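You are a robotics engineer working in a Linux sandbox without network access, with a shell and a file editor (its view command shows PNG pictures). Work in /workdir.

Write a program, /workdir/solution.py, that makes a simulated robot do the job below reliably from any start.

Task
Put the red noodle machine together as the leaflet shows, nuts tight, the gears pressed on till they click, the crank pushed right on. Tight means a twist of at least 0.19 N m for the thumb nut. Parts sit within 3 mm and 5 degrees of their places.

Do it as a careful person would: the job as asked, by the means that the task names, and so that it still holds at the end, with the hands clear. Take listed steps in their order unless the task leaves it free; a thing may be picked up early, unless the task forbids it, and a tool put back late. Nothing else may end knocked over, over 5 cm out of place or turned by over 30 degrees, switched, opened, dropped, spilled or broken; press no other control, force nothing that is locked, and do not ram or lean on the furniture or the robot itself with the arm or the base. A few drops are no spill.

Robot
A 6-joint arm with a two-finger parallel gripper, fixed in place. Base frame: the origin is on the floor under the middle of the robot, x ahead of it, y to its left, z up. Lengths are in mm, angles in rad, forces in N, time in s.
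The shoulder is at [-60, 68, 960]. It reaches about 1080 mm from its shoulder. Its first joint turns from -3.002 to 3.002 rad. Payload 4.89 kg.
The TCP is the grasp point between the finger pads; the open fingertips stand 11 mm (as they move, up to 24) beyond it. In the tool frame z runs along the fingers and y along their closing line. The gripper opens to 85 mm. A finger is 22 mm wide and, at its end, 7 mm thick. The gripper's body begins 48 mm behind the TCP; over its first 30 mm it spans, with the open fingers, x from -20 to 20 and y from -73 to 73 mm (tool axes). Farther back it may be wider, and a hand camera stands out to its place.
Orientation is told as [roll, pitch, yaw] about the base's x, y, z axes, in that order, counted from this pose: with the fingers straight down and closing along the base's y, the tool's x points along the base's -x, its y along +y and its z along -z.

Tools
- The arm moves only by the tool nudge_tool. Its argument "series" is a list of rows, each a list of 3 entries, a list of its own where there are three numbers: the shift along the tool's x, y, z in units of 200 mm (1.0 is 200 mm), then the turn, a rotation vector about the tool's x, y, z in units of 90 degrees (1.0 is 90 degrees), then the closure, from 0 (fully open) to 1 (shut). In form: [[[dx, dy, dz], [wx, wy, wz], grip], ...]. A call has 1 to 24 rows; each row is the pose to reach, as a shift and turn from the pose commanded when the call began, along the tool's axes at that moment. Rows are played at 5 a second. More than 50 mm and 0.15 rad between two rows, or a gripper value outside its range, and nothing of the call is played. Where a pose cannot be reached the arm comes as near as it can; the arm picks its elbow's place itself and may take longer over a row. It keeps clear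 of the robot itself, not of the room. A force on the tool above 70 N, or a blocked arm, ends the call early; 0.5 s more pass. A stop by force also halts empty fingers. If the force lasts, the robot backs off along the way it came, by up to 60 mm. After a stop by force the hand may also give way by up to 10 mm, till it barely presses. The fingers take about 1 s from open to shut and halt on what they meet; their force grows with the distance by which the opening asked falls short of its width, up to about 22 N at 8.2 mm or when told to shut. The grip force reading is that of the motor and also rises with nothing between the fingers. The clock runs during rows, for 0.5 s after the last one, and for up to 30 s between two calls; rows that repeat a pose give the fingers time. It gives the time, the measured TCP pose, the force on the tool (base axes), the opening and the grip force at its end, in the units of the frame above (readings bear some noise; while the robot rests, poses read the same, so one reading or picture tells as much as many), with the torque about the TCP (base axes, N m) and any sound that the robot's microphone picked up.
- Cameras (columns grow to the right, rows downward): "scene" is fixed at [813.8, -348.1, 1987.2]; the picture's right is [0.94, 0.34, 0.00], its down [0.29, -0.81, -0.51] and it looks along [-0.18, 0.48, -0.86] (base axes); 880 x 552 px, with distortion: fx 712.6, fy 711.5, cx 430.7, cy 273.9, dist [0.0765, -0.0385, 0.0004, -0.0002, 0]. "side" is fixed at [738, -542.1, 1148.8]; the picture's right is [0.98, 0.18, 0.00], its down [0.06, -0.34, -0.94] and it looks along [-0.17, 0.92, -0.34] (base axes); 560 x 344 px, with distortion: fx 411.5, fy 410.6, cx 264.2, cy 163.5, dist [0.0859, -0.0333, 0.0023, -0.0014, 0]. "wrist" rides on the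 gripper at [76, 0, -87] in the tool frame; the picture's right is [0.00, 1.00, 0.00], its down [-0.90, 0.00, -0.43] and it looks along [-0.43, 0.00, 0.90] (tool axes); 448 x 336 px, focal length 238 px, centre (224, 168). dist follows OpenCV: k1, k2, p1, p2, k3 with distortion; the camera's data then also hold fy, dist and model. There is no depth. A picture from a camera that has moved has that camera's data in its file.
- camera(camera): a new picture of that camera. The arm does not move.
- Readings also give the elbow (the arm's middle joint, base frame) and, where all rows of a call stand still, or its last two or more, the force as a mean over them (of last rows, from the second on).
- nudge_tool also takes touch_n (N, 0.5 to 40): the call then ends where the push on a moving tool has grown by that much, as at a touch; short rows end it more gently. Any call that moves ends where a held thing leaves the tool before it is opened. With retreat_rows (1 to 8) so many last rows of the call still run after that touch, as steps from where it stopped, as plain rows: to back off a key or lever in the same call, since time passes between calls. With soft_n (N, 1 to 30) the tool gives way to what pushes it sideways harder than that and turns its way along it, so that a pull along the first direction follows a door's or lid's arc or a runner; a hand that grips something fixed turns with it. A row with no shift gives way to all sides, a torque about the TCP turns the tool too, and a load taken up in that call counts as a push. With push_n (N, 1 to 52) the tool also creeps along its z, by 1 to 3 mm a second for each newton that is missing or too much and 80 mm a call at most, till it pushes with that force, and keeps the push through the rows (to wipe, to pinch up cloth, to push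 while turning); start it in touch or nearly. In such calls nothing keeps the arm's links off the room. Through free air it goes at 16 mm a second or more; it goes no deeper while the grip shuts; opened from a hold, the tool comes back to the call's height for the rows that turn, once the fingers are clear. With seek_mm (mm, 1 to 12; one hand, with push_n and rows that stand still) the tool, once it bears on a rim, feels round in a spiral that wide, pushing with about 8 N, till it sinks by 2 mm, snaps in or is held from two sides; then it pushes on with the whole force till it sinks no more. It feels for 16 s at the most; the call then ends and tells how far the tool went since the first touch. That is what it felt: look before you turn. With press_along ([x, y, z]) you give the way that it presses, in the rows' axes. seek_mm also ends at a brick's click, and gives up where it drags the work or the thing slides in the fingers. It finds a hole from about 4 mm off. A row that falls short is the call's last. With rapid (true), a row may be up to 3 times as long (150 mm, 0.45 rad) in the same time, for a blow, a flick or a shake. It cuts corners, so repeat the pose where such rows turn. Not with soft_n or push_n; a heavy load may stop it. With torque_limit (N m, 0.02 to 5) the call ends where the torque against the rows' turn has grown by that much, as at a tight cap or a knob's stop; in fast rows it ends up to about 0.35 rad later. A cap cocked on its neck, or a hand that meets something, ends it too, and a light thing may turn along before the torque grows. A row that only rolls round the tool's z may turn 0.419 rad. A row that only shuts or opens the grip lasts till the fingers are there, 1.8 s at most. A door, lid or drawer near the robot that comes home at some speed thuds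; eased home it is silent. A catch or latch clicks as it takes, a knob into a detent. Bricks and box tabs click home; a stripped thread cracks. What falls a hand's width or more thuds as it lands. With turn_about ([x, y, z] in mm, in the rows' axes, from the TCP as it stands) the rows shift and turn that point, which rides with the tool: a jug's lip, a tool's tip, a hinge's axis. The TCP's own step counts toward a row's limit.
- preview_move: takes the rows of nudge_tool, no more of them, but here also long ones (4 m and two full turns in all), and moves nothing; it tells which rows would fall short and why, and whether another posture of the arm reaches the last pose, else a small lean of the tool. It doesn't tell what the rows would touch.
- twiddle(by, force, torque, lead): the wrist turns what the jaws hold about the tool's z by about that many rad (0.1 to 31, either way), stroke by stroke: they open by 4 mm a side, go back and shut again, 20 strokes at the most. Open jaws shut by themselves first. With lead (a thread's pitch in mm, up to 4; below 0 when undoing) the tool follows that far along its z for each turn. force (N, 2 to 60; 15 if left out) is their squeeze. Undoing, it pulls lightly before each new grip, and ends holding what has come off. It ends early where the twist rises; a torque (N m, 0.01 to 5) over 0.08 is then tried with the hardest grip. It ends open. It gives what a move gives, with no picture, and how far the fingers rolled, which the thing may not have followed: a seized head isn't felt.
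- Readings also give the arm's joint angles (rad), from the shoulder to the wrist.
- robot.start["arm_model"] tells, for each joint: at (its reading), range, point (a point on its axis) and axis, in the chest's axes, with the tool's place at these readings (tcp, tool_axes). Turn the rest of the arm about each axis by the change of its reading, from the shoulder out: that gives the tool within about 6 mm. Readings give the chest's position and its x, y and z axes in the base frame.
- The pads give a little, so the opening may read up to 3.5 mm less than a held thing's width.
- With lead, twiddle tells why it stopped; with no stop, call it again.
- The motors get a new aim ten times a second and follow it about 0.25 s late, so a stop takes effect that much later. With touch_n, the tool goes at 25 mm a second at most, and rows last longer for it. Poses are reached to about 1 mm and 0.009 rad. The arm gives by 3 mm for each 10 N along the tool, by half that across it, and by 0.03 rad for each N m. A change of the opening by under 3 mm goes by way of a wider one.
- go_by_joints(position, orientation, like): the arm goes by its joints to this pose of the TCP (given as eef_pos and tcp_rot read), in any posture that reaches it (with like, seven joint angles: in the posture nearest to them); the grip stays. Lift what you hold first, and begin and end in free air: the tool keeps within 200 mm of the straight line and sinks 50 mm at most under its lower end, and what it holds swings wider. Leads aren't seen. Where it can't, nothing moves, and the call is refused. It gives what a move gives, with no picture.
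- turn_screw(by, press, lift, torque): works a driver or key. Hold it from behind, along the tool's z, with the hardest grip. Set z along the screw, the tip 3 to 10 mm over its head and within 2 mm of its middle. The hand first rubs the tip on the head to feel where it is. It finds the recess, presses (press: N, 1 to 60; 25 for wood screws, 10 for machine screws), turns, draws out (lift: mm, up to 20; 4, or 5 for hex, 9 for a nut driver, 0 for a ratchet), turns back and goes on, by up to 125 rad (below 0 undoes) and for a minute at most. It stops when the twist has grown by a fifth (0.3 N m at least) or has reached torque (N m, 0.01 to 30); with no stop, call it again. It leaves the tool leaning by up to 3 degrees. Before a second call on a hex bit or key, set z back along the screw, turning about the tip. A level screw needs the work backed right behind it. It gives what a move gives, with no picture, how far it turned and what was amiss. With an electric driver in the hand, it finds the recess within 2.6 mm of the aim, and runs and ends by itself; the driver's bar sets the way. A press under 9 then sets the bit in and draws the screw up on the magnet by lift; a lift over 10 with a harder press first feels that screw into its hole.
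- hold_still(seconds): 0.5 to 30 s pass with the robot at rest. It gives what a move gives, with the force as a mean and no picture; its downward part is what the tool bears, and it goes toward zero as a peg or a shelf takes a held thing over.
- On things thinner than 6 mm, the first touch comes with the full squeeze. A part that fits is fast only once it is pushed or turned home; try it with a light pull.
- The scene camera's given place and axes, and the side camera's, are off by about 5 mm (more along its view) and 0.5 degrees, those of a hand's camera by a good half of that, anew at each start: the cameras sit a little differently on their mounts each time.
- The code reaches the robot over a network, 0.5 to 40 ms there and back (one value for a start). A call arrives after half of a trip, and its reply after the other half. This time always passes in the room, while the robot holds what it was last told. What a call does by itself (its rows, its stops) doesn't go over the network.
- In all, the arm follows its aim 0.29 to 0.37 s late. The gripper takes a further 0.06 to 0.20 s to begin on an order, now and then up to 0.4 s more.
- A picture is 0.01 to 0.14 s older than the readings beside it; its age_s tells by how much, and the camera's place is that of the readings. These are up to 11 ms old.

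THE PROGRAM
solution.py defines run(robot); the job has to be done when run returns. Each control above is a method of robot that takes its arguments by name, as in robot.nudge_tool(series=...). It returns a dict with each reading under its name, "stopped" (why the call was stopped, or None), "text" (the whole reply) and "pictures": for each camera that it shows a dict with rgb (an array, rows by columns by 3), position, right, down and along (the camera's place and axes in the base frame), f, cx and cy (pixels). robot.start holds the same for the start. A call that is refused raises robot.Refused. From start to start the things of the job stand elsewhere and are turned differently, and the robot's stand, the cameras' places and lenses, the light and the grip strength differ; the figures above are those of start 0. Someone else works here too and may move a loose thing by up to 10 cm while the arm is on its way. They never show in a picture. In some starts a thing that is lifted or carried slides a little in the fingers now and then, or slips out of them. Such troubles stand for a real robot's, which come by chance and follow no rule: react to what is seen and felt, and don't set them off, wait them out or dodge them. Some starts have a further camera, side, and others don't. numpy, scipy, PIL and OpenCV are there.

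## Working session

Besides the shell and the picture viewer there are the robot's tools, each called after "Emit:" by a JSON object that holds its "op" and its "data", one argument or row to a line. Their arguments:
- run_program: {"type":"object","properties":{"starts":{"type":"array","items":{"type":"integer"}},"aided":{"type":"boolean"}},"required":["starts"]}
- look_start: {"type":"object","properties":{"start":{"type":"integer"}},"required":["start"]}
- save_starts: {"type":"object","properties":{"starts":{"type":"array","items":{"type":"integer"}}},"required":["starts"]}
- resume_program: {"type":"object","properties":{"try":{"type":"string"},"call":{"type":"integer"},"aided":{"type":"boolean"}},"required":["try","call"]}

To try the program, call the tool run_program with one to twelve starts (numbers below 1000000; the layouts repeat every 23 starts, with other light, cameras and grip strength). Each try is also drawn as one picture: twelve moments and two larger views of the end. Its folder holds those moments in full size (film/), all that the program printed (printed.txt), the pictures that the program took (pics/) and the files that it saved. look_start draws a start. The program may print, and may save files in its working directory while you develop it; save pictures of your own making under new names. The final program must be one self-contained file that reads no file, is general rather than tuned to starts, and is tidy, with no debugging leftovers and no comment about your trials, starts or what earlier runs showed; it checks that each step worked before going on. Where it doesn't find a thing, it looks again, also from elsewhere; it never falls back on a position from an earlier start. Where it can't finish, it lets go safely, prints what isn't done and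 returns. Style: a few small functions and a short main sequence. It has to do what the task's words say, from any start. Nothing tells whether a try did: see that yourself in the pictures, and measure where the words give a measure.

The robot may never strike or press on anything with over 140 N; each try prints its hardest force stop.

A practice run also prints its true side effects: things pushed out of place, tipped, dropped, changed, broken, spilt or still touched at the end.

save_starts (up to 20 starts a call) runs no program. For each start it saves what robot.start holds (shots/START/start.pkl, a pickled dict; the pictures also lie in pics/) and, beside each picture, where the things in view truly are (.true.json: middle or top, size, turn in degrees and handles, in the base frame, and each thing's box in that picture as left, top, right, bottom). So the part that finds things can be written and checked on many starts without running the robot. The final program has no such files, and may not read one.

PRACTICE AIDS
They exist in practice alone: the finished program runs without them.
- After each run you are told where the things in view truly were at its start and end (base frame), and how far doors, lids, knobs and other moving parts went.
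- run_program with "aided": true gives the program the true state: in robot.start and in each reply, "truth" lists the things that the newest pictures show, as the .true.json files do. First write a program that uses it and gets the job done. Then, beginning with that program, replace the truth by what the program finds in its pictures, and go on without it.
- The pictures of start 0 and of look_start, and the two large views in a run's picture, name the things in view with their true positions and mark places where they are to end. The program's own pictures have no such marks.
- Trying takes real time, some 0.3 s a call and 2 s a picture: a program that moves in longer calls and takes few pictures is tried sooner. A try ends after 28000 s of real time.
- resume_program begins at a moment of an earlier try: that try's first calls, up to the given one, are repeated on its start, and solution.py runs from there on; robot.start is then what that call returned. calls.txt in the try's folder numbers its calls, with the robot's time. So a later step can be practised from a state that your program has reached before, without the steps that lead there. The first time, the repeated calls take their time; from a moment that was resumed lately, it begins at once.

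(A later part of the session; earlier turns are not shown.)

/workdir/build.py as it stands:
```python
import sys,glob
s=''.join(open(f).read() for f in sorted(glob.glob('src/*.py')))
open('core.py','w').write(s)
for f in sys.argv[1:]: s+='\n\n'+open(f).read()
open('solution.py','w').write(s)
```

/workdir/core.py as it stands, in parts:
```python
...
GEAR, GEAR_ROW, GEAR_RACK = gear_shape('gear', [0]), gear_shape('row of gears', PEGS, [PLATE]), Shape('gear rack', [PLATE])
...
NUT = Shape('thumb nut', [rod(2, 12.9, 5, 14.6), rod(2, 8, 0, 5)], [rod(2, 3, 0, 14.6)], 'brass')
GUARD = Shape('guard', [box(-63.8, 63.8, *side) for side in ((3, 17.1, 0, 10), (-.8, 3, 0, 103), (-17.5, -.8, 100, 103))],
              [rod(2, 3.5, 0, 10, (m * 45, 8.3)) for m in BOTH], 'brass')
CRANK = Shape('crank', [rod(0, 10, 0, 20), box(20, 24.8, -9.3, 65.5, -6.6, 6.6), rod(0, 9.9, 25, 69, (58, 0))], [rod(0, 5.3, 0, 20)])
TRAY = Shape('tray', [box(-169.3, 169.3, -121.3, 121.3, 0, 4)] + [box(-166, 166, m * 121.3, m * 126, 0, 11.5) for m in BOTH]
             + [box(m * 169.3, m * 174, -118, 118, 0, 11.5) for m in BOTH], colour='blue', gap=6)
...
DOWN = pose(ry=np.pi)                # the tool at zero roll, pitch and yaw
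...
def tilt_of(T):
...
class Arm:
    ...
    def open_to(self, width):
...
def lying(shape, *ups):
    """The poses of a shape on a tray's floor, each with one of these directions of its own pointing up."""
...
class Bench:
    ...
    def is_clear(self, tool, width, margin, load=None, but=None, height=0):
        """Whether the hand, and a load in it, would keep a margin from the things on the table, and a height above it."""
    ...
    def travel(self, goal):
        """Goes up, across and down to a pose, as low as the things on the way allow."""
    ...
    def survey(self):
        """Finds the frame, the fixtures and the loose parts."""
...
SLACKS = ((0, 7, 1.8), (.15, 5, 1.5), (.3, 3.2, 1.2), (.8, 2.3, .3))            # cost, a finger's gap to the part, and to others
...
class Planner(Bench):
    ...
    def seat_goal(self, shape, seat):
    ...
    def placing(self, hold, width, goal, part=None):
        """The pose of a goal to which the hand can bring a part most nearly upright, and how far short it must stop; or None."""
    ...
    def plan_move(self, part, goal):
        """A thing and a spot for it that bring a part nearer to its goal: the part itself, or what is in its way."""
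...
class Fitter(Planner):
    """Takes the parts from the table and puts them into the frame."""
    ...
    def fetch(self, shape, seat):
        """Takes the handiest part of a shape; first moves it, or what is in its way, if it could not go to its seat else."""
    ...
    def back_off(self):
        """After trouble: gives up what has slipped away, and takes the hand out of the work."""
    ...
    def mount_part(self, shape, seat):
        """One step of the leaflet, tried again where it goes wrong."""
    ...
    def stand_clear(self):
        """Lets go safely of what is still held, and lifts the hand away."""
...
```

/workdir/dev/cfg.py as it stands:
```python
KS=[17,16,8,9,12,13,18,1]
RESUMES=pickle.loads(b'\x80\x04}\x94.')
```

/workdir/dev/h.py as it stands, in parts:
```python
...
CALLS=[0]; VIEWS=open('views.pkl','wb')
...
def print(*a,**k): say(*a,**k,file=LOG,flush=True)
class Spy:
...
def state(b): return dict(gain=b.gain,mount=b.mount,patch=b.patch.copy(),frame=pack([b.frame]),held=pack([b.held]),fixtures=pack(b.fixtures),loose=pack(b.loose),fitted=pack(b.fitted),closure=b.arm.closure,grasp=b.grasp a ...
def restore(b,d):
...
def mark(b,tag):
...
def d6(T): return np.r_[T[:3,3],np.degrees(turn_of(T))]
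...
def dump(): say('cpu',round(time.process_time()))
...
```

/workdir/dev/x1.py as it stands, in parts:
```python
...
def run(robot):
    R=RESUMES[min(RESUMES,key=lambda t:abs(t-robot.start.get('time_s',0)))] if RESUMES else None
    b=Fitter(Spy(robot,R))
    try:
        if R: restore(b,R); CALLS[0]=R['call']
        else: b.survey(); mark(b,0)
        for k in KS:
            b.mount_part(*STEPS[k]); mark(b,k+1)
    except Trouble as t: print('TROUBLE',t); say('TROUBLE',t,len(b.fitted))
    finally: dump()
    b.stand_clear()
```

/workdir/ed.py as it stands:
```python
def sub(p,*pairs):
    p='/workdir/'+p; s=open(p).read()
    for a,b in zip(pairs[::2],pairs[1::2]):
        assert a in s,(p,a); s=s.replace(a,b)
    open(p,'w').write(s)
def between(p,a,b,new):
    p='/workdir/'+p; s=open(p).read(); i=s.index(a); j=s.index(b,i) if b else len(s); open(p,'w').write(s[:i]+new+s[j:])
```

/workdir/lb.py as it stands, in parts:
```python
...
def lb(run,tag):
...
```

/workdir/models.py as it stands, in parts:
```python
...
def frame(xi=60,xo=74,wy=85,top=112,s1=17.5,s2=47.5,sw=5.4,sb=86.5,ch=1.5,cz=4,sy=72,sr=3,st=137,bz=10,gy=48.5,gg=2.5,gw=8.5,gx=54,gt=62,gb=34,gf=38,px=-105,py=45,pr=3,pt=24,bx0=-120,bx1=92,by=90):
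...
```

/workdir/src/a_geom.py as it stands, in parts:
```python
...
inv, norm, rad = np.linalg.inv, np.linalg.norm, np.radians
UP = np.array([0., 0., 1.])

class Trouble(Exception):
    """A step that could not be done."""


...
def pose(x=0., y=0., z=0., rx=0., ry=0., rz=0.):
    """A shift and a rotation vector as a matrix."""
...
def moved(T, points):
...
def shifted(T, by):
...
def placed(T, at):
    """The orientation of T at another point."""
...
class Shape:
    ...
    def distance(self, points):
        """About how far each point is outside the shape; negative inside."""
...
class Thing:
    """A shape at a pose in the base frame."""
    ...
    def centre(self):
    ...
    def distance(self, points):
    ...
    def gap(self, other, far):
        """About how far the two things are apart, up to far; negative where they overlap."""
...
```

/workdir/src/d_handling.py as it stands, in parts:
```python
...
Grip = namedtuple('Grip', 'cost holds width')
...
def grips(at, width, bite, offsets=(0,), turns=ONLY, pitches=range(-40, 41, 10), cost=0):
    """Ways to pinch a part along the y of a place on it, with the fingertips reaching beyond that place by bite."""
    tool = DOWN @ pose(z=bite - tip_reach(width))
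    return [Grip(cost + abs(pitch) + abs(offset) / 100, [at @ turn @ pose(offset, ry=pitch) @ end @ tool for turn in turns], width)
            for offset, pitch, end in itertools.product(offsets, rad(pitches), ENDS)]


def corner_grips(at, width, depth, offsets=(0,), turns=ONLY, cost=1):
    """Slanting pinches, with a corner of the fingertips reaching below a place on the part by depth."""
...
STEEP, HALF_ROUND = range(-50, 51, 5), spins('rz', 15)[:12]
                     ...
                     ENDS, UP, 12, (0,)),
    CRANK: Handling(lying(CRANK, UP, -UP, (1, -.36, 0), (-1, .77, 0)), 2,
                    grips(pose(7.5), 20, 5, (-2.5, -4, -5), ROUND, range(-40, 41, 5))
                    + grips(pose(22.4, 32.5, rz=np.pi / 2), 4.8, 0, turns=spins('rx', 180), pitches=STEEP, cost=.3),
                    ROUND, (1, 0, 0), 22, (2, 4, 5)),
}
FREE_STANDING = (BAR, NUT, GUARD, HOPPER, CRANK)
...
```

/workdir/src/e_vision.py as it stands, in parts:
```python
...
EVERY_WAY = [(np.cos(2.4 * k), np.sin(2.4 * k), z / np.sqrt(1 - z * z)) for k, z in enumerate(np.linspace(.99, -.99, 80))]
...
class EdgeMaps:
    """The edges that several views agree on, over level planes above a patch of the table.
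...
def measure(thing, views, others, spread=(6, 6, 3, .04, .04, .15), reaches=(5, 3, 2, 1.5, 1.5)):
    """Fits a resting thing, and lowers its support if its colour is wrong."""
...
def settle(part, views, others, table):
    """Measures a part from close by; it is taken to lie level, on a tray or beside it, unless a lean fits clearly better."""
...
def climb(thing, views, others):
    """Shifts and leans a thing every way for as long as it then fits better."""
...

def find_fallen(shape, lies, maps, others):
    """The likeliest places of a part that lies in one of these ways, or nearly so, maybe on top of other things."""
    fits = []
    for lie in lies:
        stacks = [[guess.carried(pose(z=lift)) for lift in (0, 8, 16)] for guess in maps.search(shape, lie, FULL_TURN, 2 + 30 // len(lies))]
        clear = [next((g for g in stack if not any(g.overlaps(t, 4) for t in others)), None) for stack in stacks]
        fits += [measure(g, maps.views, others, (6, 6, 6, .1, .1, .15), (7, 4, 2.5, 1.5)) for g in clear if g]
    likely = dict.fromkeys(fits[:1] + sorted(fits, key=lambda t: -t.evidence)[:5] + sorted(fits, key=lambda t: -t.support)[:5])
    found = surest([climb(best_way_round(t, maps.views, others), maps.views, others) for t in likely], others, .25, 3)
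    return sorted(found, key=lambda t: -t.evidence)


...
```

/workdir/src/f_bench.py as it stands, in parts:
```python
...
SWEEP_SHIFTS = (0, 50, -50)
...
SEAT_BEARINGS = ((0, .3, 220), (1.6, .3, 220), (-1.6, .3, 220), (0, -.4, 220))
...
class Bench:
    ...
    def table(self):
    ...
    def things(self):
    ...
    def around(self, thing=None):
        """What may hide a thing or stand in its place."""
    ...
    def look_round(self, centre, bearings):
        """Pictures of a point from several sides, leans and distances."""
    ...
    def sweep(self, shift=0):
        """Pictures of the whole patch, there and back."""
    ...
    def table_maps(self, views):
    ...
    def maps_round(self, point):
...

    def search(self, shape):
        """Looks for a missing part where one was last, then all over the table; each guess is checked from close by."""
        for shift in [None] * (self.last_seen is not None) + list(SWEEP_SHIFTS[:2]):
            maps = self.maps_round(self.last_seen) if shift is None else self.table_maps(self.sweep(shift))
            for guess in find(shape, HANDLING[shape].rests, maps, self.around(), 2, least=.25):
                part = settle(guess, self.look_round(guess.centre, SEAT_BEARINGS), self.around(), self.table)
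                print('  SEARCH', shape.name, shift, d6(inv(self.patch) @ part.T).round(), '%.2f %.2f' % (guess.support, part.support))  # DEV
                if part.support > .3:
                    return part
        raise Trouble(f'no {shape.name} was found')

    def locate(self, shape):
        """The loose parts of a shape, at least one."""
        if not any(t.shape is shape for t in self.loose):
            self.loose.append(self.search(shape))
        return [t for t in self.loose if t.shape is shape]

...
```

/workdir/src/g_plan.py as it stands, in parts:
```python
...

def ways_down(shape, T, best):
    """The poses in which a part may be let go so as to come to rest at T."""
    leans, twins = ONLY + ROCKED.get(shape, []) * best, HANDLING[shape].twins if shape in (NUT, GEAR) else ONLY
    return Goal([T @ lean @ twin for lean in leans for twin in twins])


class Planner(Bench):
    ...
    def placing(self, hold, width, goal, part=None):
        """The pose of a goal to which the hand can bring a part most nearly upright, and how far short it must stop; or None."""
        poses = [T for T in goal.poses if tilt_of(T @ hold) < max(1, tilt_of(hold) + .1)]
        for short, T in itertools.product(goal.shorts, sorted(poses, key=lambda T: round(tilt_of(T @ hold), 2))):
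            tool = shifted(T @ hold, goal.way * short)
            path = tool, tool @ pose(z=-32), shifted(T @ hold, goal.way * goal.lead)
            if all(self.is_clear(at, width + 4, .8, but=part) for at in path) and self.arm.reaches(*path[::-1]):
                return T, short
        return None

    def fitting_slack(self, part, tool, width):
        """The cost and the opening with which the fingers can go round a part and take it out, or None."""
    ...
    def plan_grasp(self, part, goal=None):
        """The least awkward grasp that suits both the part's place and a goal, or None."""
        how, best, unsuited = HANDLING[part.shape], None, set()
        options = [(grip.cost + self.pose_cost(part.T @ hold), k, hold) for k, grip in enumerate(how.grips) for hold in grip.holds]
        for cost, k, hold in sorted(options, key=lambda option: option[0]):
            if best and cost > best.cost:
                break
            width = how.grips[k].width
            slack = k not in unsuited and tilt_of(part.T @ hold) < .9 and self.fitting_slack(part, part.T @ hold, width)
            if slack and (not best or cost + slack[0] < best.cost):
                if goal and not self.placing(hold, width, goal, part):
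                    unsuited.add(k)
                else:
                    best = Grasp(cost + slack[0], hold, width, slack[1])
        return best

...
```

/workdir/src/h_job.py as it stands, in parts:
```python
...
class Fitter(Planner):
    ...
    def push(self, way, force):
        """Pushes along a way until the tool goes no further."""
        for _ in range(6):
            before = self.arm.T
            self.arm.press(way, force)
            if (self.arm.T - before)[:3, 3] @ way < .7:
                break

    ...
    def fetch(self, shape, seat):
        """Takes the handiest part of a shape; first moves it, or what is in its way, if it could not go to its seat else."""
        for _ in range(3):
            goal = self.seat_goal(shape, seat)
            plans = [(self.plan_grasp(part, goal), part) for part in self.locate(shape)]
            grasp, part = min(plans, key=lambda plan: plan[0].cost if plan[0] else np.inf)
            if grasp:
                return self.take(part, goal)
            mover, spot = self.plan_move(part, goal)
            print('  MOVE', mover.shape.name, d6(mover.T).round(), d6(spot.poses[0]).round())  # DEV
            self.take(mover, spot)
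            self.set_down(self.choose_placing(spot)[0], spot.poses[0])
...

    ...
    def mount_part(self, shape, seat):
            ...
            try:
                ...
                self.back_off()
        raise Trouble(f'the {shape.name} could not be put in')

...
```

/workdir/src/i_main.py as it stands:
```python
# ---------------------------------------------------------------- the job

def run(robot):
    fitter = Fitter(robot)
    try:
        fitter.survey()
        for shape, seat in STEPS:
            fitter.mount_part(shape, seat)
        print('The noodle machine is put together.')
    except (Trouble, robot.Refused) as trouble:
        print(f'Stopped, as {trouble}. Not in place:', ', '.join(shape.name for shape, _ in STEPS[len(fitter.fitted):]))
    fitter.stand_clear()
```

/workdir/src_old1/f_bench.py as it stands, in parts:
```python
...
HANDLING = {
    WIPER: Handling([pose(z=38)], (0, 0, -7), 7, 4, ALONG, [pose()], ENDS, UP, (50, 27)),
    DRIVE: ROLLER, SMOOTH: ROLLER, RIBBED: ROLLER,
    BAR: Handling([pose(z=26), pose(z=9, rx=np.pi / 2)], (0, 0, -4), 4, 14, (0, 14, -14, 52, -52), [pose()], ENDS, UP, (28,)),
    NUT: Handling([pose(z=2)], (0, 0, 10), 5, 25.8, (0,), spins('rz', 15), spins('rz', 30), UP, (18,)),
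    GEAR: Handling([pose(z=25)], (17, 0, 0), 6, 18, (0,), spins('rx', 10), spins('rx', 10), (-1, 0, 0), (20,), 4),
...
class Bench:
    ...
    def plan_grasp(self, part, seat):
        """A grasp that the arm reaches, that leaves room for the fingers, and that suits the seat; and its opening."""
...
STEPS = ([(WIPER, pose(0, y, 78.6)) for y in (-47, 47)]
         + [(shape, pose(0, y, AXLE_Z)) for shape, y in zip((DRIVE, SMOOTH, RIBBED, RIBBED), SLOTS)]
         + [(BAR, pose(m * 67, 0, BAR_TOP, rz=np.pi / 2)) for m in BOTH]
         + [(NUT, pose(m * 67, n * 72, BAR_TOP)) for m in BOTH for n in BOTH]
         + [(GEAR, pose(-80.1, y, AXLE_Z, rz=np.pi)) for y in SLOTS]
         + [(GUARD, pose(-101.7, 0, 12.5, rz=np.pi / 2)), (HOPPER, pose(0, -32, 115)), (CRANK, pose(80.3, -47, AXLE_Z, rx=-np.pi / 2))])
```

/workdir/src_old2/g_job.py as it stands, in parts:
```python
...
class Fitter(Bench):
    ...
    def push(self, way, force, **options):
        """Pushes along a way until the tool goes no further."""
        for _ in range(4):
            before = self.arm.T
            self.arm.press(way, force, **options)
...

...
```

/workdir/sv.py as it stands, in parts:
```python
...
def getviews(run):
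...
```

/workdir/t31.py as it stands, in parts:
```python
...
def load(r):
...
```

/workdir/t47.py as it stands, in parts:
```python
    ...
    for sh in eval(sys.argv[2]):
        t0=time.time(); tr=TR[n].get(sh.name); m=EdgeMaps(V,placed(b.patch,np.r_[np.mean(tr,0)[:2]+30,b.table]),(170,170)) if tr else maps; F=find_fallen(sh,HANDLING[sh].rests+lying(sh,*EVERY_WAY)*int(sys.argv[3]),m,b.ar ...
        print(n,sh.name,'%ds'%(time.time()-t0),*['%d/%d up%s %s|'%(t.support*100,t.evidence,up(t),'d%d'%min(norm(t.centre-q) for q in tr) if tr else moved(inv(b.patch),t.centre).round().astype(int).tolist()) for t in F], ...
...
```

```bash
cd /workdir && python3 - <<'E'
from ed import *
p='src/e_vision.py'
sub(p,'''def find_fallen(shape, lies, maps, others):
    """The likeliest places of a part that lies in one of these ways, or nearly so, maybe on top of other things."""
    fits = []
    for lie in lies:
''','''def find_fallen(shape, maps, others, ups=()):
    """The likeliest places of a part in any of its rests, or with one of these directions up, maybe on top of other things."""
    fits = []
    for lie, count in [(rest, 10) for rest in HANDLING[shape].rests] + [(lie, 2) for lie in lying(shape, *ups)]:
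''',"FULL_TURN, 2 + 30 // len(lies))]","FULL_TURN, count)]")
p='src/f_bench.py'
between(p,"    def search(self, shape):","    def locate",'''    def look_closely(self, guess):
        """Measures a guess anew from close by, where it may turn out to lie in another way."""
        views, others = self.look_round(guess.centre, SEAT_BEARINGS), self.around()
        maps = EdgeMaps(views, placed(self.patch, np.r_[guess.T[:2, 3], self.table]), (guess.shape.radius + 20,) * 2)
        tries = [climb(measure(guess, views, others), views, others)] + find_fallen(guess.shape, maps, others)
        return settle(max(tries, key=lambda t: t.evidence), views, others, self.table)

    def search(self, shape):
        """Looks for a missing part where one was last, then all over the table."""
        for shift in [None] * (self.last_seen is not None) + list(SWEEP_SHIFTS):
            maps = self.maps_round(self.last_seen) if shift is None else self.table_maps(self.sweep(shift))
            for guess in find_fallen(shape, maps, self.around(), EVERY_WAY * (shift is None))[:2]:
                part = self.look_closely(guess)
                print(f'  SEARCH #{CALLS[0]}', shape.name, shift, moved(inv(self.patch), part.centre).round(), 'up', part.T[2, :3], '%.2f %d > %.2f %d' % (guess.support, guess.evidence, part.support, part.evidence))  # DEV
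                if part.support > .33:
                    return part
        raise Failure(f'no {shape.name} was found')

''')
sub('src/a_geom.py','''class Trouble(Exception):
    """A step that could not be done."""
''','''class Failure(Exception):
    """The job cannot be finished."""


class Trouble(Failure):
    """Something went wrong that may go right when it is tried again."""
''')
sub('src/i_main.py',"except (Trouble, robot.Refused) as trouble:\n        print(f'Stopped, as {trouble}.","except (Failure, robot.Refused) as failure:\n        print(f'Stopped, as {failure}.")
sub('src/h_job.py',"        for _ in range(6):\n            try:","        for _ in range(8):\n            try:","raise Trouble(f'the {shape.name} could not be put in')","raise Failure(f'the {shape.name} could not be put in')","        for _ in range(3):\n            goal","        for _ in range(4):\n            goal")
sub('dev/x1.py',"except Trouble as t","except Failure as t")
sub('t47.py',"find_fallen(sh,HANDLING[sh].rests+lying(sh,*EVERY_WAY)*int(sys.argv[3]),m,b.around())","find_fallen(sh,m,b.around(),EVERY_WAY*int(sys.argv[3]))")
E
python3 build.py; export OMP_NUM_THREADS=1 OPENBLAS_NUM_THREADS=1; cat > t49.py <<'E'
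"""planner test: fallen parts at a place on the table, with the machine built up to that step"""
from lb import *
import time
K={NUT:11,GEAR:14,GUARD:16,CRANK:18}
def tl(T): return int(np.degrees(tilt_of(T)))
def trial(r,sh,rank,rng):
    k=K[sh]; b=lb(r,k); V=getviews(r)[:14]
    for v in V: v.T=v.nominal@b.mount
    b.sweep=lambda:V; b.loose=[t for t in b.loose if t.shape is not sh or (sh is GEAR and rng.random()<.5)]
    while True:
        T=b.patch@pose(rng.uniform(-420,-150),rng.uniform(-150,130),0,rz=rng.uniform(0,6.3))@HANDLING[sh].rests[rank]; p=Thing(sh,T)
        if not any(t.shape is TRAY and t.distance(np.r_[p.centre[:2],b.table+2][None])<0 for t in b.fixtures): p.T=shifted(T,-4*UP)
        if all(p.gap(t,3)>(-1.5 if t.shape is TRAY else 2) for t in b.things): break
    b.loose.append(p); goal=b.seat_goal(*STEPS[k]); s=f'{r[9:]} {sh.name} r{rank}:'; t0=time.time(); b.slacks=SLACKS
    try:
      for _ in range(4):
        g=b.plan_grasp(p,goal)
        if g:
            T,short=b.placing(g.hold,g.width,goal,p); s+=f' GO w{g.width:.0f} c{g.cost:.1f} {tl(p.T@g.hold)}>{tl(T@g.hold)} s{short}'; break
        m,spot=b.plan_move(p,goal); g=b.plan_grasp(m,spot); T,_=b.placing(g.hold,g.width,spot,m)
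        s+=f' [{m.shape.name[:5]} w{g.width:.0f} c{g.cost:.1f} {tl(m.T@g.hold)}>{tl(T@g.hold)} up{(spot.poses[0][2,:3]*10).round().astype(int).tolist()} lean{int(np.degrees(np.arccos(min(1,T[2,:3]@spot.poses[0][2,:3])))) if m.shape is GEAR and spot.poses[0][2,0]>.9 else ""}]'; m.T=spot.poses[0]
    except Trouble as t: s+=' FAIL'
    print(s,'%ds'%(time.time()-t0),flush=True)
rng=np.random.default_rng(1)
for n in eval(sys.argv[1]):
    for sh,rank in eval(sys.argv[2]): trial(f'022_start{n}',sh,rank,rng)
E
(timeout 570 python3 t49.py "[25,36,37,39]" "[(NUT,1),(NUT,2),(NUT,3),(GEAR,1),(GEAR,2),(GEAR,3)]" > o1.txt 2>&1 &  timeout 570 python3 t49.py "[42,44,63,34]" "[(GUARD,3),(GUARD,4),(CRANK,2),(CRANK,3)]" > o2.txt 2>&1; wait); cat o1.txt o2.txt
```

```text
25 thumb nut r1: GO w26 c1.9 20>69 s5.5 0s
25 thumb nut r2: [thumb w26 c2.0 49>40 up[10, 0, 0] lean] GO w26 c1.6 50>39 s5.5 62s
25 thumb nut r3: GO w26 c0.8 17>29 s5.5 0s
25 gear r1: GO w18 c1.6 49>41 s4 0s
25 gear r2: [gear w31 c1.5 29>55 up[10, 0, 0] lean34] GO w18 c1.6 49>41 s4 3s
25 gear r3: [gear w31 c2.6 49>10 up[-5, 0, 9] lean] [gear w31 c1.5 29>55 up[10, 0, 0] lean34] GO w18 c1.6 49>41 s4 78s
36 thumb nut r1: GO w26 c1.6 50>39 s5.5 0s
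36 thumb nut r2: [thumb w26 c2.0 50>40 up[10, 0, 0] lean] GO w26 c1.6 50>39 s5.5 95s
36 thumb nut r3: FAIL 16s
36 gear r1: GO w18 c1.6 49>40 s4 0s
36 gear r2: [gear w31 c1.5 30>55 up[10, 0, 0] lean34] GO w18 c1.6 49>40 s4 4s
36 gear r3: [gear w31 c2.6 9>50 up[-5, 0, 9] lean] [gear w31 c1.5 29>55 up[10, 0, 0] lean34] GO w18 c1.6 49>40 s4 159s
37 thumb nut r1: GO w26 c2.2 17>79 s5.5 1s
37 thumb nut r2: [thumb w26 c2.0 49>40 up[10, 0, 0] lean] GO w26 c1.6 50>40 s5.5 87s
37 thumb nut r3: GO w26 c0.8 17>29 s5.5 0s
37 gear r1: GO w18 c1.6 49>39 s4 0s
37 gear r2: [gear w31 c1.5 29>55 up[10, 0, 0] lean34] GO w18 c1.6 49>39 s4 6s
42 guard r3: [guard w10 c1.8 45>44 up[10, 0, 0] lean] [guard w20 c2.1 45>45 up[0, 0, 10] lean] GO w20 c0.1 0>0 s6.5 65s
42 guard r4: FAIL 2s
42 crank r2: FAIL 2s
42 crank r3: FAIL 410s
```

```bash
cd /workdir && python3 - <<'E'
from ed import *
p='src/g_plan.py'
sub(p,'''        poses = [T for T in goal.poses if tilt_of(T @ hold) < max(1, tilt_of(hold) + .1)]
        for short, T in itertools.product(goal.shorts, sorted(poses, key=lambda T: round(tilt_of(T @ hold), 2))):
''','''        for short, T in itertools.product(goal.shorts, handy_poses(hold, goal)):
''',"def ways_down(",'''def handy_poses(hold, goal):
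    """The poses of a goal at which the tool would not lean too far, the most upright first."""
    tilts = np.arccos(np.clip(-np.array(goal.poses)[:, 2, :3] @ hold[:3, 2], -1, 1)).round(2)
    return [goal.poses[i] for i in np.argsort(tilts, kind='stable')[:np.sum(tilts < np.clip(tilt_of(hold) + .1, 1, 1.5))]]


def ways_down(''',
'''            slack = k not in unsuited and tilt_of(part.T @ hold) < .9 and self.fitting_slack(part, part.T @ hold, width)
''','''            handy = k not in unsuited and tilt_of(part.T @ hold) < .9 and (not goal or handy_poses(hold, goal))
            slack = handy and self.fitting_slack(part, part.T @ hold, width)
''')
p='src/d_handling.py'
sub(p,"Grip(cost + abs(pitch) + abs(offset) / 100,","Grip(cost + abs(pitch) + pitch ** 2 / 5 + abs(offset) / 100,","lying(CRANK, UP, -UP, (1, -.36, 0), (-1, .77, 0))","lying(CRANK, UP, -UP)",
"pitches=STEEP, cost=.3),\n","pitches=STEEP, cost=.3)\n                    + corner_grips(pose(24.8, ry=np.pi / 2), 20, 16, turns=HALF_ROUND),\n")
sub('t49.py',"@HANDLING[sh].rests[rank]","@(HANDLING[sh].rests+lying(sh,(1,-.36,0),(-1,.77,0),(0,-.4,.9),(-.7,.5,-.5)))[rank]")
E
python3 build.py; export OMP_NUM_THREADS=1 OPENBLAS_NUM_THREADS=1
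(timeout 570 python3 t49.py "[37,39,43]" "[(NUT,1),(NUT,2),(NUT,3),(GEAR,1),(GEAR,2)]" > o1.txt 2>&1 &  timeout 570 python3 t49.py "[44,63,34]" "[(GUARD,3),(GUARD,4),(CRANK,2),(CRANK,4),(CRANK,5)]" > o2.txt 2>&1; wait); cat o1.txt o2.txt
```

```text
37 thumb nut r1: GO w26 c2.2 20>69 s5.5 0s
37 thumb nut r2: [thumb w26 c2.0 49>40 up[10, 0, 0] lean] GO w26 c1.7 50>40 s5.5 8s
37 thumb nut r3: GO w26 c0.9 17>30 s5.5 0s
37 gear r1: GO w18 c1.7 49>39 s4 0s
37 gear r2: [gear w31 c1.5 29>55 up[10, 0, 0] lean34] GO w18 c1.7 49>39 s4 4s
39 thumb nut r1: GO w26 c1.7 50>39 s5.5 0s
39 thumb nut r2: [thumb w26 c2.0 49>40 up[10, 0, 0] lean] GO w26 c1.7 50>39 s5.5 18s
39 thumb nut r3: GO w26 c1.0 11>39 s5.5 0s
39 gear r1: GO w18 c1.7 49>40 s4 0s
39 gear r2: [gear w31 c1.5 29>55 up[10, 0, 0] lean34] GO w18 c1.7 49>40 s4 4s
43 thumb nut r1: GO w26 c1.8 50>40 s5.5 0s
43 thumb nut r2: [thumb w26 c2.0 49>40 up[10, 0, 0] lean] GO w26 c1.7 50>40 s5.5 8s
43 thumb nut r3: GO w26 c0.8 45>0 s5.5 0s
43 gear r1: GO w18 c1.7 49>39 s4 0s
43 gear r2: [gear w31 c1.5 30>55 up[10, 0, 0] lean34] GO w18 c1.7 49>39 s4 4s
44 guard r3: [guard w10 c2.1 45>44 up[10, 0, 0] lean] [guard w20 c2.1 50>39 up[0, 0, 10] lean] GO w20 c0.1 0>0 s6.5 20s
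44 guard r4: [guard w3 c1.8 45>45 up[10, 0, 0] lean] [guard w20 c2.2 40>50 up[0, 0, 10] lean] GO w20 c0.1 0>0 s6.5 18s
44 crank r2: GO w20 c1.4 10>59 s2 1s
44 crank r4: GO w20 c0.4 10>31 s4 1s
44 crank r5: GO w5 c1.5 49>0 s2 10s
63 guard r3: [guard w10 c1.8 45>44 up[10, 0, 0] lean] [guard w20 c2.2 40>50 up[0, 0, 10] lean] GO w20 c0.1 0>0 s6.5 17s
63 guard r4: [guard w3 c1.8 45>45 up[10, 0, 0] lean] [guard w20 c2.2 40>50 up[0, 0, 10] lean] GO w20 c0.1 0>0 s6.5 16s
63 crank r2: GO w20 c1.4 10>59 s2 1s
63 crank r4: GO w5 c0.7 23>0 s2 2s
63 crank r5: FAIL 164s
34 guard r3: [guard w10 c2.1 40>49 up[10, 0, 0] lean] [guard w20 c2.1 50>39 up[0, 0, 10] lean] GO w20 c0.1 0>0 s6.5 27s
34 guard r4: [guard w3 c2.1 45>45 up[10, 0, 0] lean] [guard w20 c2.1 50>39 up[0, 0, 10] lean] GO w20 c0.1 0>0 s6.5 28s
34 crank r2: GO w20 c2.0 40>48 s2 7s
34 crank r4: GO w20 c0.4 11>31 s4 1s
34 crank r5: GO w5 c1.5 49>0 s2 12s
```

```bash
cd /workdir && cat >> dev/drop.py <<'E'
def tumble(b,shape,seat,rng):
    """practice only: lets a part go with the tool leaning far"""
    b.fetch(shape,seat); arm=b.arm
    at=moved(b.patch,(rng.uniform(-400,-250),rng.uniform(-130,-30),60)); yaw=np.arctan2(at[1],at[0])
    T=placed(pose(rz=yaw)@pose(ry=-1.25)@DOWN,at)
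    while not b.is_clear(T,50,10): T=shifted(T,UP*10)
    b.travel(T); arm.open_to(50); print('  TUMBLE',shape.name,(inv(b.patch)@arm.T)[:3,3].round()); b.back_off()
E
cat > dev/x3.py <<'E'
def off(b,seat): return (d6(inv(b.frame.T)@b.arm.T@b.held.T@inv(placed(seat,np.zeros(3))))-np.r_[seat[:3,3],0,0,0]).round(1)
def run(robot):
    R=RESUMES[min(RESUMES,key=lambda t:abs(t-robot.start['time_s']))] if robot.start['time_s']>1 else None
    b=Fitter(Spy(robot,R)); rng=random.Random(int(abs(robot.start['eef_pos'][0])*10)); plan=KS
    if R:
        restore(b,R); CALLS[0]=R['call']; plan=[(R.get('k',len(b.fitted)),None)]
        if b.held and b.arm.width<1: b.arm.least_width=None; b.back_off()
    else: b.survey(); mark(b,0)
    for k,how in plan:
        shape=STEPS[k][0]; kept=[]
        try:
            if how:
                (drop if how=='d' else tumble)(b,*STEPS[k],rng); mark(b,f'{k}d')
                b.loose.append(b.search(shape)); kept=[t for t in b.loose[:-1] if t.shape is shape]
                for t in kept: b.loose.remove(t); b.fixtures.append(t)
            b.mount_part(*STEPS[k]); mark(b,k+1)
        except Failure as t:
            print('TROUBLE',k,t); say('TROUBLE',k,t); b.stand_clear(); b.held=None; b.loose,b.fixtures=[t for t in b.loose if t.shape is not shape or not how],b.fixtures+[t for t in b.loose if t.shape is shape and how]
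        for t in kept: b.fixtures.remove(t); b.loose.append(t)
    b.stand_clear(); dump()
E
python3 - <<'E'
import pickle
S=pickle.load(open('runs/022_start41/state.pkl','rb')); S['16x']=dict(S['16h'],call=687); pickle.dump(S,open('runs/022_start41/state.pkl','wb'))
E
python3 mk.py dev/drop.py,dev/x3.py "[(2,0),(3,'d'),(6,0),(7,'d'),(8,'t'),(12,'d'),(13,'t'),(16,'d'),(18,'d')]" 022_start45 11 022_start41 16x
```

```text
022_start45 call 472 1190.8
022_start41 call 687 2610.7
```

Emit:
{"op": "run_program", "data": {
  "starts": [37,44,36,39,28,33,26]
}}

```text
start 37: the program ran to its end; ended at 2556 s after 1250 calls; force stops 0; side effects: none; picture: runs/024_start37/film.png
truly, at the start (base frame, mm): machine frame middle [689.0, -105.0, 808.0], turned 107.0 degrees; roller wiper middle [739.0, 206.0, 762.0], turned -88.0 degrees; roller wiper middle [773.0, 208.0, 762.0], turned -88.0 degrees; drive roller middle [650.0, 198.0, 764.0], turned 2.0 degrees; smooth roller middle [555.0, 205.0, 764.0], turned 2.0 degrees; ribbed roller middle [696.0, 211.0, 764.0], turned 2.0 degrees; ribbed roller middle [602.0, 207.0, 764.0], turned 2.0 degrees; bearing bar middle [652.0, -497.0, 762.0], turned 93.0 degrees; bearing bar middle [730.0, -368.0, 762.0], turned -90.0 degrees; hopper middle [828.0, 210.0, 764.0], turned -88.0 degrees; gear guard middle [675.0, -625.0, 791.0], turned 65.0 degrees; crank middle [831.0, -500.0, 754.0], turned 0.0 degrees; gear middle [642.0, -430.0, 765.0], turned -168.0 degrees; gear middle [687.0, -429.0, 765.0], turned -170.0 degrees; gear middle [732.0, -429.0, 765.0], turned -172.0 degrees; gear middle [777.0, -429.0, 765.0], turned -173.0 degrees
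truly, at the end (base frame, mm): machine frame middle [689.0, -105.0, 808.0], turned 107.0 degrees; roller wiper middle [739.0, 206.0, 762.0], turned -88.0 degrees; roller wiper middle [773.0, 208.0, 762.0], turned -88.0 degrees; drive roller middle [727.0, -70.0, 834.0], turned -163.0 degrees; smooth roller middle [702.0, -90.0, 834.0], turned -163.0 degrees; ribbed roller middle [696.0, 211.0, 764.0], turned 2.0 degrees; ribbed roller middle [602.0, 207.0, 764.0], turned 2.0 degrees; bearing bar middle [664.0, -25.0, 857.0], turned 106.0 degrees; bearing bar middle [621.0, 426.0, 747.0], turned 69.0 degrees; hopper middle [828.0, 210.0, 764.0], turned -88.0 degrees; gear guard middle [725.0, -478.0, 756.0], turned 107.0 degrees; crank middle [595.0, -333.0, 754.0], turned 58.0 degrees; gear middle [659.0, -383.0, 765.0], turned -163.0 degrees; gear middle [702.0, -370.0, 765.0], turned -163.0 degrees; gear middle [745.0, -356.0, 765.0], turned -164.0 degrees; gear middle [753.0, -157.0, 834.0], turned -163.0 degrees
TROUBLE 7 the bar could not be put in
TROUBLE 13 the gear is not where it was
TROUBLE 16 the guard could not be put in
TROUBLE 18 the crank is not where it was
cpu 913

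start 44: the program ran to its end; ended at 7170 s after 2374 calls; force stops 0; side effects: none; picture: runs/024_start44/film.png
truly, at the start (base frame, mm): machine frame middle [659.0, -431.0, 808.0], turned 158.0 degrees; roller wiper middle [916.0, -207.0, 762.0], turned -140.0 degrees; roller wiper middle [938.0, -234.0, 762.0], turned -140.0 degrees; drive roller middle [855.0, -142.0, 764.0], turned -50.0 degrees; smooth roller middle [804.0, -62.0, 764.0], turned -50.0 degrees; ribbed roller middle [894.0, -171.0, 764.0], turned -50.0 degrees; ribbed roller middle [834.0, -98.0, 764.0], turned -50.0 degrees; bearing bar middle [556.0, -599.0, 762.0], turned -127.0 degrees; bearing bar middle [503.0, -600.0, 762.0], turned -135.0 degrees; hopper middle [973.0, -276.0, 764.0], turned -140.0 degrees; gear guard middle [372.0, -672.0, 795.0], turned -135.0 degrees; crank middle [482.0, -764.0, 754.0], turned -45.0 degrees; gear middle [398.0, -581.0, 765.0], turned 173.0 degrees; gear middle [430.0, -613.0, 765.0], turned 173.0 degrees; gear middle [461.0, -645.0, 765.0], turned 174.0 degrees; gear middle [493.0, -676.0, 765.0], turned 174.0 degrees
truly, at the end (base frame, mm): machine frame middle [659.0, -431.0, 808.0], turned 158.0 degrees; roller wiper middle [916.0, -207.0, 762.0], turned -140.0 degrees; roller wiper middle [938.0, -234.0, 762.0], turned -140.0 degrees; drive roller middle [658.0, -380.0, 834.0], turned -112.0 degrees; smooth roller middle [657.0, -412.0, 834.0], turned -111.0 degrees; ribbed roller middle [894.0, -171.0, 764.0], turned -50.0 degrees; ribbed roller middle [834.0, -98.0, 764.0], turned -50.0 degrees; bearing bar middle [582.0, -400.0, 857.0], turned -22.0 degrees; bearing bar middle [706.0, -450.0, 857.0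], turned -22.0 degrees; hopper middle [973.0, -276.0, 764.0], turned -140.0 degrees; gear guard middle [733.0, -461.0, 805.0], turned 158.0 degrees; crank middle [556.0, -339.0, 804.0], turned -3.0 degrees; gear middle [398.0, -581.0, 765.0], turned 138.0 degrees; gear middle [429.0, -613.0, 765.0], turned 135.0 degrees; gear middle [534.0, -675.0, 756.0], turned 92.0 degrees; gear middle [542.0, -633.0, 754.0], turned -142.0 degrees
TROUBLE 8 the thumb nut could not be put in
TROUBLE 12 the gear could not be put in
TROUBLE 13 the gear could not be put in
TROUBLE 16 no guard was found
cpu 3386

start 36: the program ran to its end; ended at 2669 s after 1220 calls; force stops 0; side effects: none; picture: runs/024_start36/film.png
truly, at the start (base frame, mm): machine frame middle [746.0, -112.0, 808.0], turned -44.0 degrees; roller wiper middle [797.0, 184.0, 762.0], turned -88.0 degrees; roller wiper middle [831.0, 186.0, 762.0], turned -88.0 degrees; drive roller middle [708.0, 176.0, 764.0], turned 2.0 degrees; smooth roller middle [613.0, 183.0, 764.0], turned 2.0 degrees; ribbed roller middle [754.0, 189.0, 764.0], turned 2.0 degrees; ribbed roller middle [660.0, 185.0, 764.0], turned 2.0 degrees; bearing bar middle [788.0, -317.0, 762.0], turned -81.0 degrees; bearing bar middle [780.0, -368.0, 762.0], turned -90.0 degrees; hopper middle [886.0, 188.0, 764.0], turned -88.0 degrees; gear guard middle [738.0, -512.0, 795.0], turned -90.0 degrees; crank middle [881.0, -500.0, 754.0], turned 0.0 degrees; gear middle [692.0, -429.0, 765.0], turned -142.0 degrees; gear middle [737.0, -429.0, 765.0], turned -142.0 degrees; gear middle [782.0, -429.0, 765.0], turned -142.0 degrees; gear middle [827.0, -429.0, 765.0], turned -142.0 degrees
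truly, at the end (base frame, mm): machine frame middle [746.0, -112.0, 808.0], turned -44.0 degrees; roller wiper middle [797.0, 184.0, 762.0], turned -88.0 degrees; roller wiper middle [831.0, 186.0, 762.0], turned -88.0 degrees; drive roller middle [728.0, -160.0, 834.0], turned -134.0 degrees; smooth roller middle [742.0, -131.0, 834.0], turned 46.0 degrees; ribbed roller middle [754.0, 189.0, 764.0], turned 2.0 degrees; ribbed roller middle [660.0, 185.0, 764.0], turned 2.0 degrees; bearing bar middle [710.0, -76.0, 857.0], turned -45.0 degrees; bearing bar middle [806.0, -170.0, 857.0], turned 136.0 degrees; hopper middle [886.0, 188.0, 764.0], turned -88.0 degrees; gear guard middle [686.0, -53.0, 805.0], turned -44.0 degrees; crank middle [806.0, -236.0, 804.0], turned 141.0 degrees; gear middle [681.0, -371.0, 754.0], turned 122.0 degrees; gear middle [726.0, -379.0, 754.0], turned 113.0 degrees; gear middle [685.0, -76.0, 834.0], turned 46.0 degrees; gear middle [663.0, -97.0, 834.0], turned 46.0 degrees
cpu 678

start 39: the program ran to its end; ended at 2830 s after 1433 calls; force stops 0; side effects: none; picture: runs/024_start39/film.png
truly, at the start (base frame, mm): machine frame middle [684.0, 308.0, 808.0], turned -59.0 degrees; roller wiper middle [522.0, 552.0, 762.0], turned -46.0 degrees; roller wiper middle [546.0, 576.0, 762.0], turned -46.0 degrees; drive roller middle [461.0, 486.0, 764.0], turned 44.0 degrees; smooth roller middle [386.0, 429.0, 764.0], turned 44.0 degrees; ribbed roller middle [487.0, 527.0, 764.0], turned 44.0 degrees; ribbed roller middle [420.0, 462.0, 764.0], turned 44.0 degrees; bearing bar middle [897.0, 235.0, 762.0], turned -37.0 degrees; bearing bar middle [728.0, 120.0, 758.0], turned -43.0 degrees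; hopper middle [585.0, 614.0, 764.0], turned -46.0 degrees; gear guard middle [955.0, 18.0, 795.0], turned -45.0 degrees; crank middle [1047.0, 128.0, 754.0], turned 45.0 degrees; gear middle [864.0, 44.0, 765.0], turned -24.0 degrees; gear middle [895.0, 76.0, 765.0], turned -27.0 degrees; gear middle [927.0, 108.0, 765.0], turned -31.0 degrees; gear middle [959.0, 140.0, 765.0], turned -32.0 degrees
truly, at the end (base frame, mm): machine frame middle [679.0, 291.0, 808.0], turned -46.0 degrees; roller wiper middle [533.0, 557.0, 762.0], turned -48.0 degrees; roller wiper middle [558.0, 579.0, 762.0], turned -48.0 degrees; drive roller middle [659.0, 244.0, 834.0], turned -136.0 degrees; smooth roller middle [674.0, 272.0, 834.0], turned 44.0 degrees; ribbed roller middle [497.0, 533.0, 764.0], turned 42.0 degrees; ribbed roller middle [428.0, 469.0, 764.0], turned 43.0 degrees; bearing bar middle [737.0, 232.0, 857.0], turned 134.0 degrees; bearing bar middle [356.0, 528.0, 759.0], turned 151.0 degrees; hopper middle [599.0, 616.0, 764.0], turned -48.0 degrees; gear guard middle [622.0, 353.0, 805.0], turned -46.0 degrees; crank middle [734.0, 165.0, 804.0], turned 149.0 degrees; gear middle [865.0, 42.0, 765.0], turned 41.0 degrees; gear middle [897.0, 74.0, 765.0], turned 41.0 degrees; gear middle [619.0, 329.0, 834.0], turned 44.0 degrees; gear middle [949.0, 140.0, 754.0], turned -50.0 degrees
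TROUBLE 7 the bar could not be put in
TROUBLE 8 the thumb nut could not be put in
TROUBLE 12 the gear could not be put in
cpu 850

start 28: the program ran to its end; ended at 3001 s after 1521 calls; force stops 0; side effects: none; picture: runs/024_start28/film.png
truly, at the start (base frame, mm): machine frame middle [627.0, -243.0, 808.0], turned 167.0 degrees; roller wiper middle [697.0, 70.0, 762.0], turned -89.0 degrees; roller wiper middle [731.0, 71.0, 762.0], turned -89.0 degrees; drive roller middle [608.0, 63.0, 764.0], turned 1.0 degrees; smooth roller middle [514.0, 72.0, 764.0], turned 1.0 degrees; ribbed roller middle [655.0, 75.0, 764.0], turned 1.0 degrees; ribbed roller middle [561.0, 73.0, 764.0], turned 1.0 degrees; bearing bar middle [680.0, -424.0, 762.0], turned -90.0 degrees; bearing bar middle [680.0, -468.0, 762.0], turned -90.0 degrees; hopper middle [786.0, 72.0, 764.0], turned -89.0 degrees; gear guard middle [638.0, -613.0, 795.0], turned -90.0 degrees; crank middle [781.0, -600.0, 754.0], turned 0.0 degrees; gear middle [592.0, -529.0, 765.0], turned -142.0 degrees; gear middle [637.0, -529.0, 765.0], turned -142.0 degrees; gear middle [682.0, -529.0, 765.0], turned -142.0 degrees; gear middle [727.0, -529.0, 765.0], turned -141.0 degrees
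truly, at the end (base frame, mm): machine frame middle [627.0, -243.0, 808.0], turned 167.0 degrees; roller wiper middle [698.0, 70.0, 762.0], turned -89.0 degrees; roller wiper middle [732.0, 71.0, 762.0], turned -89.0 degrees; drive roller middle [618.0, -193.0, 834.0], turned 77.0 degrees; smooth roller middle [623.0, -224.0, 834.0], turned -103.0 degrees; ribbed roller middle [655.0, 75.0, 764.0], turned 1.0 degrees; ribbed roller middle [561.0, 73.0, 764.0], turned 2.0 degrees; bearing bar middle [677.0, -254.0, 857.0], turned 167.0 degrees; bearing bar middle [546.0, -225.0, 857.0], turned 167.0 degrees; hopper middle [787.0, 72.0, 764.0], turned -89.0 degrees; gear guard middle [710.0, -262.0, 805.0], turned 167.0 degrees; crank middle [511.0, -168.0, 804.0], turned 1.0 degrees; gear middle [592.0, -529.0, 765.0], turned -1.0 degrees; gear middle [617.0, -520.0, 756.0], turned -48.0 degrees; gear middle [782.0, -532.0, 754.0], turned 171.0 degrees; gear middle [725.0, -455.0, 754.0], turned -108.0 degrees
TROUBLE 8 the thumb nut is not where it was
TROUBLE 12 the gear could not be put in
TROUBLE 13 the gear could not be put in
cpu 4347

start 33: the program ran to its end; ended at 2417 s after 1174 calls; force stops 0; side effects: nm smooth on the floor; picture: runs/024_start33/film.png
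truly, at the start (base frame, mm): machine frame middle [642.0, -192.0, 808.0], turned 97.0 degrees; roller wiper middle [752.0, 79.0, 762.0], turned -88.0 degrees; roller wiper middle [786.0, 80.0, 762.0], turned -88.0 degrees; drive roller middle [662.0, 70.0, 764.0], turned 2.0 degrees; smooth roller middle [568.0, 79.0, 764.0], turned 2.0 degrees; ribbed roller middle [709.0, 84.0, 764.0], turned 2.0 degrees; ribbed roller middle [615.0, 80.0, 764.0], turned 2.0 degrees; bearing bar middle [839.0, -459.0, 762.0], turned 178.0 degrees; bearing bar middle [730.0, -468.0, 762.0], turned -90.0 degrees; hopper middle [953.0, 76.0, 760.0], turned 86.0 degrees; gear guard middle [688.0, -612.0, 795.0], turned -90.0 degrees; crank middle [831.0, -600.0, 754.0], turned 0.0 degrees; gear middle [642.0, -529.0, 765.0], turned -142.0 degrees; gear middle [687.0, -529.0, 765.0], turned -142.0 degrees; gear middle [732.0, -529.0, 765.0], turned -141.0 degrees; gear middle [777.0, -529.0, 765.0], turned -141.0 degrees
truly, at the end (base frame, mm): machine frame middle [642.0, -192.0, 808.0], turned 97.0 degrees; roller wiper middle [752.0, 79.0, 762.0], turned -88.0 degrees; roller wiper middle [786.0, 80.0, 762.0], turned -88.0 degrees; drive roller middle [687.0, -166.0, 834.0], turned -173.0 degrees; smooth roller middle [242.0, 220.0, 14.0], turned -65.0 degrees; ribbed roller middle [709.0, 84.0, 764.0], turned 2.0 degrees; ribbed roller middle [616.0, 80.0, 764.0], turned 2.0 degrees; bearing bar middle [832.0, -461.0, 762.0], turned -168.0 degrees; bearing bar middle [632.0, -110.0, 857.0], turned 98.0 degrees; hopper middle [953.0, 76.0, 760.0], turned 86.0 degrees; gear guard middle [653.0, -276.0, 805.0], turned 97.0 degrees; crank middle [672.0, -58.0, 804.0], turned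 -91.0 degrees; gear middle [642.0, -529.0, 765.0], turned -174.0 degrees; gear middle [687.0, -530.0, 765.0], turned 0.0 degrees; gear middle [773.0, -560.0, 756.0], turned 96.0 degrees; gear middle [698.0, -256.0, 834.0], turned 7.0 degrees
TROUBLE 3 the smooth roller could not be put in
TROUBLE 7 there is no good way to grip the bar
TROUBLE 8 no thumb nut was found
TROUBLE 13 no gear was found
cpu 793

start 26: the program ran to its end; ended at 4308 s after 803 calls; force stops 0; side effects: none; picture: runs/024_start26/film.png
truly, at the start (base frame, mm): machine frame middle [649.0, 321.0, 808.0], turned -28.0 degrees; roller wiper middle [458.0, 514.0, 762.0], turned -47.0 degrees; roller wiper middle [483.0, 538.0, 762.0], turned -47.0 degrees; drive roller middle [396.0, 450.0, 764.0], turned 43.0 degrees; smooth roller middle [320.0, 394.0, 764.0], turned 43.0 degrees; ribbed roller middle [423.0, 490.0, 764.0], turned 43.0 degrees; ribbed roller middle [354.0, 426.0, 764.0], turned 43.0 degrees; bearing bar middle [816.0, 146.0, 762.0], turned -45.0 degrees; bearing bar middle [669.0, 107.0, 758.0], turned 145.0 degrees; hopper middle [669.0, 735.0, 760.0], turned -99.0 degrees; gear guard middle [999.0, -76.0, 791.0], turned -48.0 degrees; crank middle [1012.0, 93.0, 754.0], turned 45.0 degrees; gear middle [828.0, 9.0, 765.0], turned -97.0 degrees; gear middle [860.0, 41.0, 765.0], turned -97.0 degrees; gear middle [892.0, 72.0, 765.0], turned -97.0 degrees; gear middle [924.0, 104.0, 765.0], turned -97.0 degrees
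truly, at the end (base frame, mm): machine frame middle [649.0, 321.0, 808.0], turned -28.0 degrees; roller wiper middle [458.0, 515.0, 762.0], turned -47.0 degrees; roller wiper middle [483.0, 538.0, 762.0], turned -47.0 degrees; drive roller middle [646.0, 269.0, 834.0], turned 62.0 degrees; smooth roller middle [649.0, 302.0, 834.0], turned 62.0 degrees; ribbed roller middle [423.0, 490.0, 764.0], turned 43.0 degrees; ribbed roller middle [353.0, 425.0, 764.0], turned -137.0 degrees; bearing bar middle [604.0, 346.0, 857.0], turned -29.0 degrees; bearing bar middle [723.0, 282.0, 857.0], turned 151.0 degrees; hopper middle [669.0, 735.0, 760.0], turned -99.0 degrees; gear guard middle [1035.0, -113.0, 749.0], turned -47.0 degrees; crank middle [950.0, 35.0, 767.0], turned -75.0 degrees; gear middle [1042.0, 143.0, 762.0], turned 148.0 degrees; gear middle [1006.0, 69.0, 776.0], turned 95.0 degrees; gear middle [1017.0, 26.0, 771.0], turned 59.0 degrees; gear middle [566.0, 312.0, 834.0], turned -118.0 degrees
TROUBLE 8 the thumb nut could not be put in
TROUBLE 13 the gear could not be put in
TROUBLE 16 the guard is not where it was
TROUBLE 18 the crank is not where it was
cpu 446
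```

Emit:
{"op": "resume_program", "data": {
  "try": "022_start45",
  "call": 472
}}

```text
start 45: the program ran to its end; ended at 4486 s after 225 calls; force stops 0; side effects: none; picture: runs/025_start45/film.png
truly, at the start (base frame, mm): machine frame middle [463.0, 348.0, 808.0], turned -129.0 degrees; roller wiper middle [373.0, 600.0, 762.0], turned -45.0 degrees; roller wiper middle [397.0, 623.0, 762.0], turned -45.0 degrees; drive roller middle [312.0, 533.0, 764.0], turned 45.0 degrees; smooth roller middle [238.0, 475.0, 764.0], turned 45.0 degrees; ribbed roller middle [338.0, 574.0, 764.0], turned 45.0 degrees; ribbed roller middle [271.0, 508.0, 764.0], turned 45.0 degrees; bearing bar middle [764.0, 350.0, 761.0], turned 47.0 degrees; bearing bar middle [891.0, 1.0, 758.0], turned 126.0 degrees; hopper middle [529.0, 811.0, 760.0], turned -65.0 degrees; gear guard middle [998.0, 354.0, 791.0], turned 65.0 degrees; crank middle [906.0, 199.0, 754.0], turned 45.0 degrees; gear middle [722.0, 115.0, 765.0], turned -98.0 degrees; gear middle [754.0, 147.0, 765.0], turned -98.0 degrees; gear middle [786.0, 179.0, 765.0], turned -98.0 degrees; gear middle [818.0, 210.0, 765.0], turned -98.0 degrees
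truly, at the end (base frame, mm): machine frame middle [463.0, 348.0, 808.0], turned -129.0 degrees; roller wiper middle [417.0, 366.0, 803.0], turned 51.0 degrees; roller wiper middle [490.0, 306.0, 803.0], turned -129.0 degrees; drive roller middle [413.0, 361.0, 834.0], turned -39.0 degrees; smooth roller middle [444.0, 351.0, 834.0], turned -39.0 degrees; ribbed roller middle [494.0, 311.0, 834.0], turned -39.0 degrees; ribbed roller middle [470.0, 330.0, 834.0], turned -39.0 degrees; bearing bar middle [411.0, 284.0, 857.0], turned -129.0 degrees; bearing bar middle [495.0, 388.0, 857.0], turned -129.0 degrees; hopper middle [529.0, 811.0, 760.0], turned -65.0 degrees; gear guard middle [998.0, 354.0, 791.0], turned 65.0 degrees; crank middle [906.0, 199.0, 754.0], turned 45.0 degrees; gear middle [722.0, 115.0, 765.0], turned -105.0 degrees; gear middle [754.0, 147.0, 765.0], turned -105.0 degrees; gear middle [786.0, 179.0, 765.0], turned -105.0 degrees; gear middle [818.0, 210.0, 765.0], turned -105.0 degrees
TROUBLE 11 the thumb nut could not be put in
cpu 29
```

```bash
cd /workdir; for d in runs/022_*; do echo -n "${d#*start}: "; awk '/twiddle /{n++} /^== (9|10|11|12) /{printf "%d ", n; n=0} END{print ""}' $d/log.txt; done
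```

```text
25: 3 3 3 3 
30: 3 3 3 
34: 3 3 3 3 
36: 3 3 4 3 
37: 3 3 3 3 
39: 3 3 3 3 
41: 5 10 3 6 
42: 3 3 3 3 
43: 3 3 3 3 
44: 3 3 3 3 
45: 3 3 3 
63: 3 3 3 3 
```

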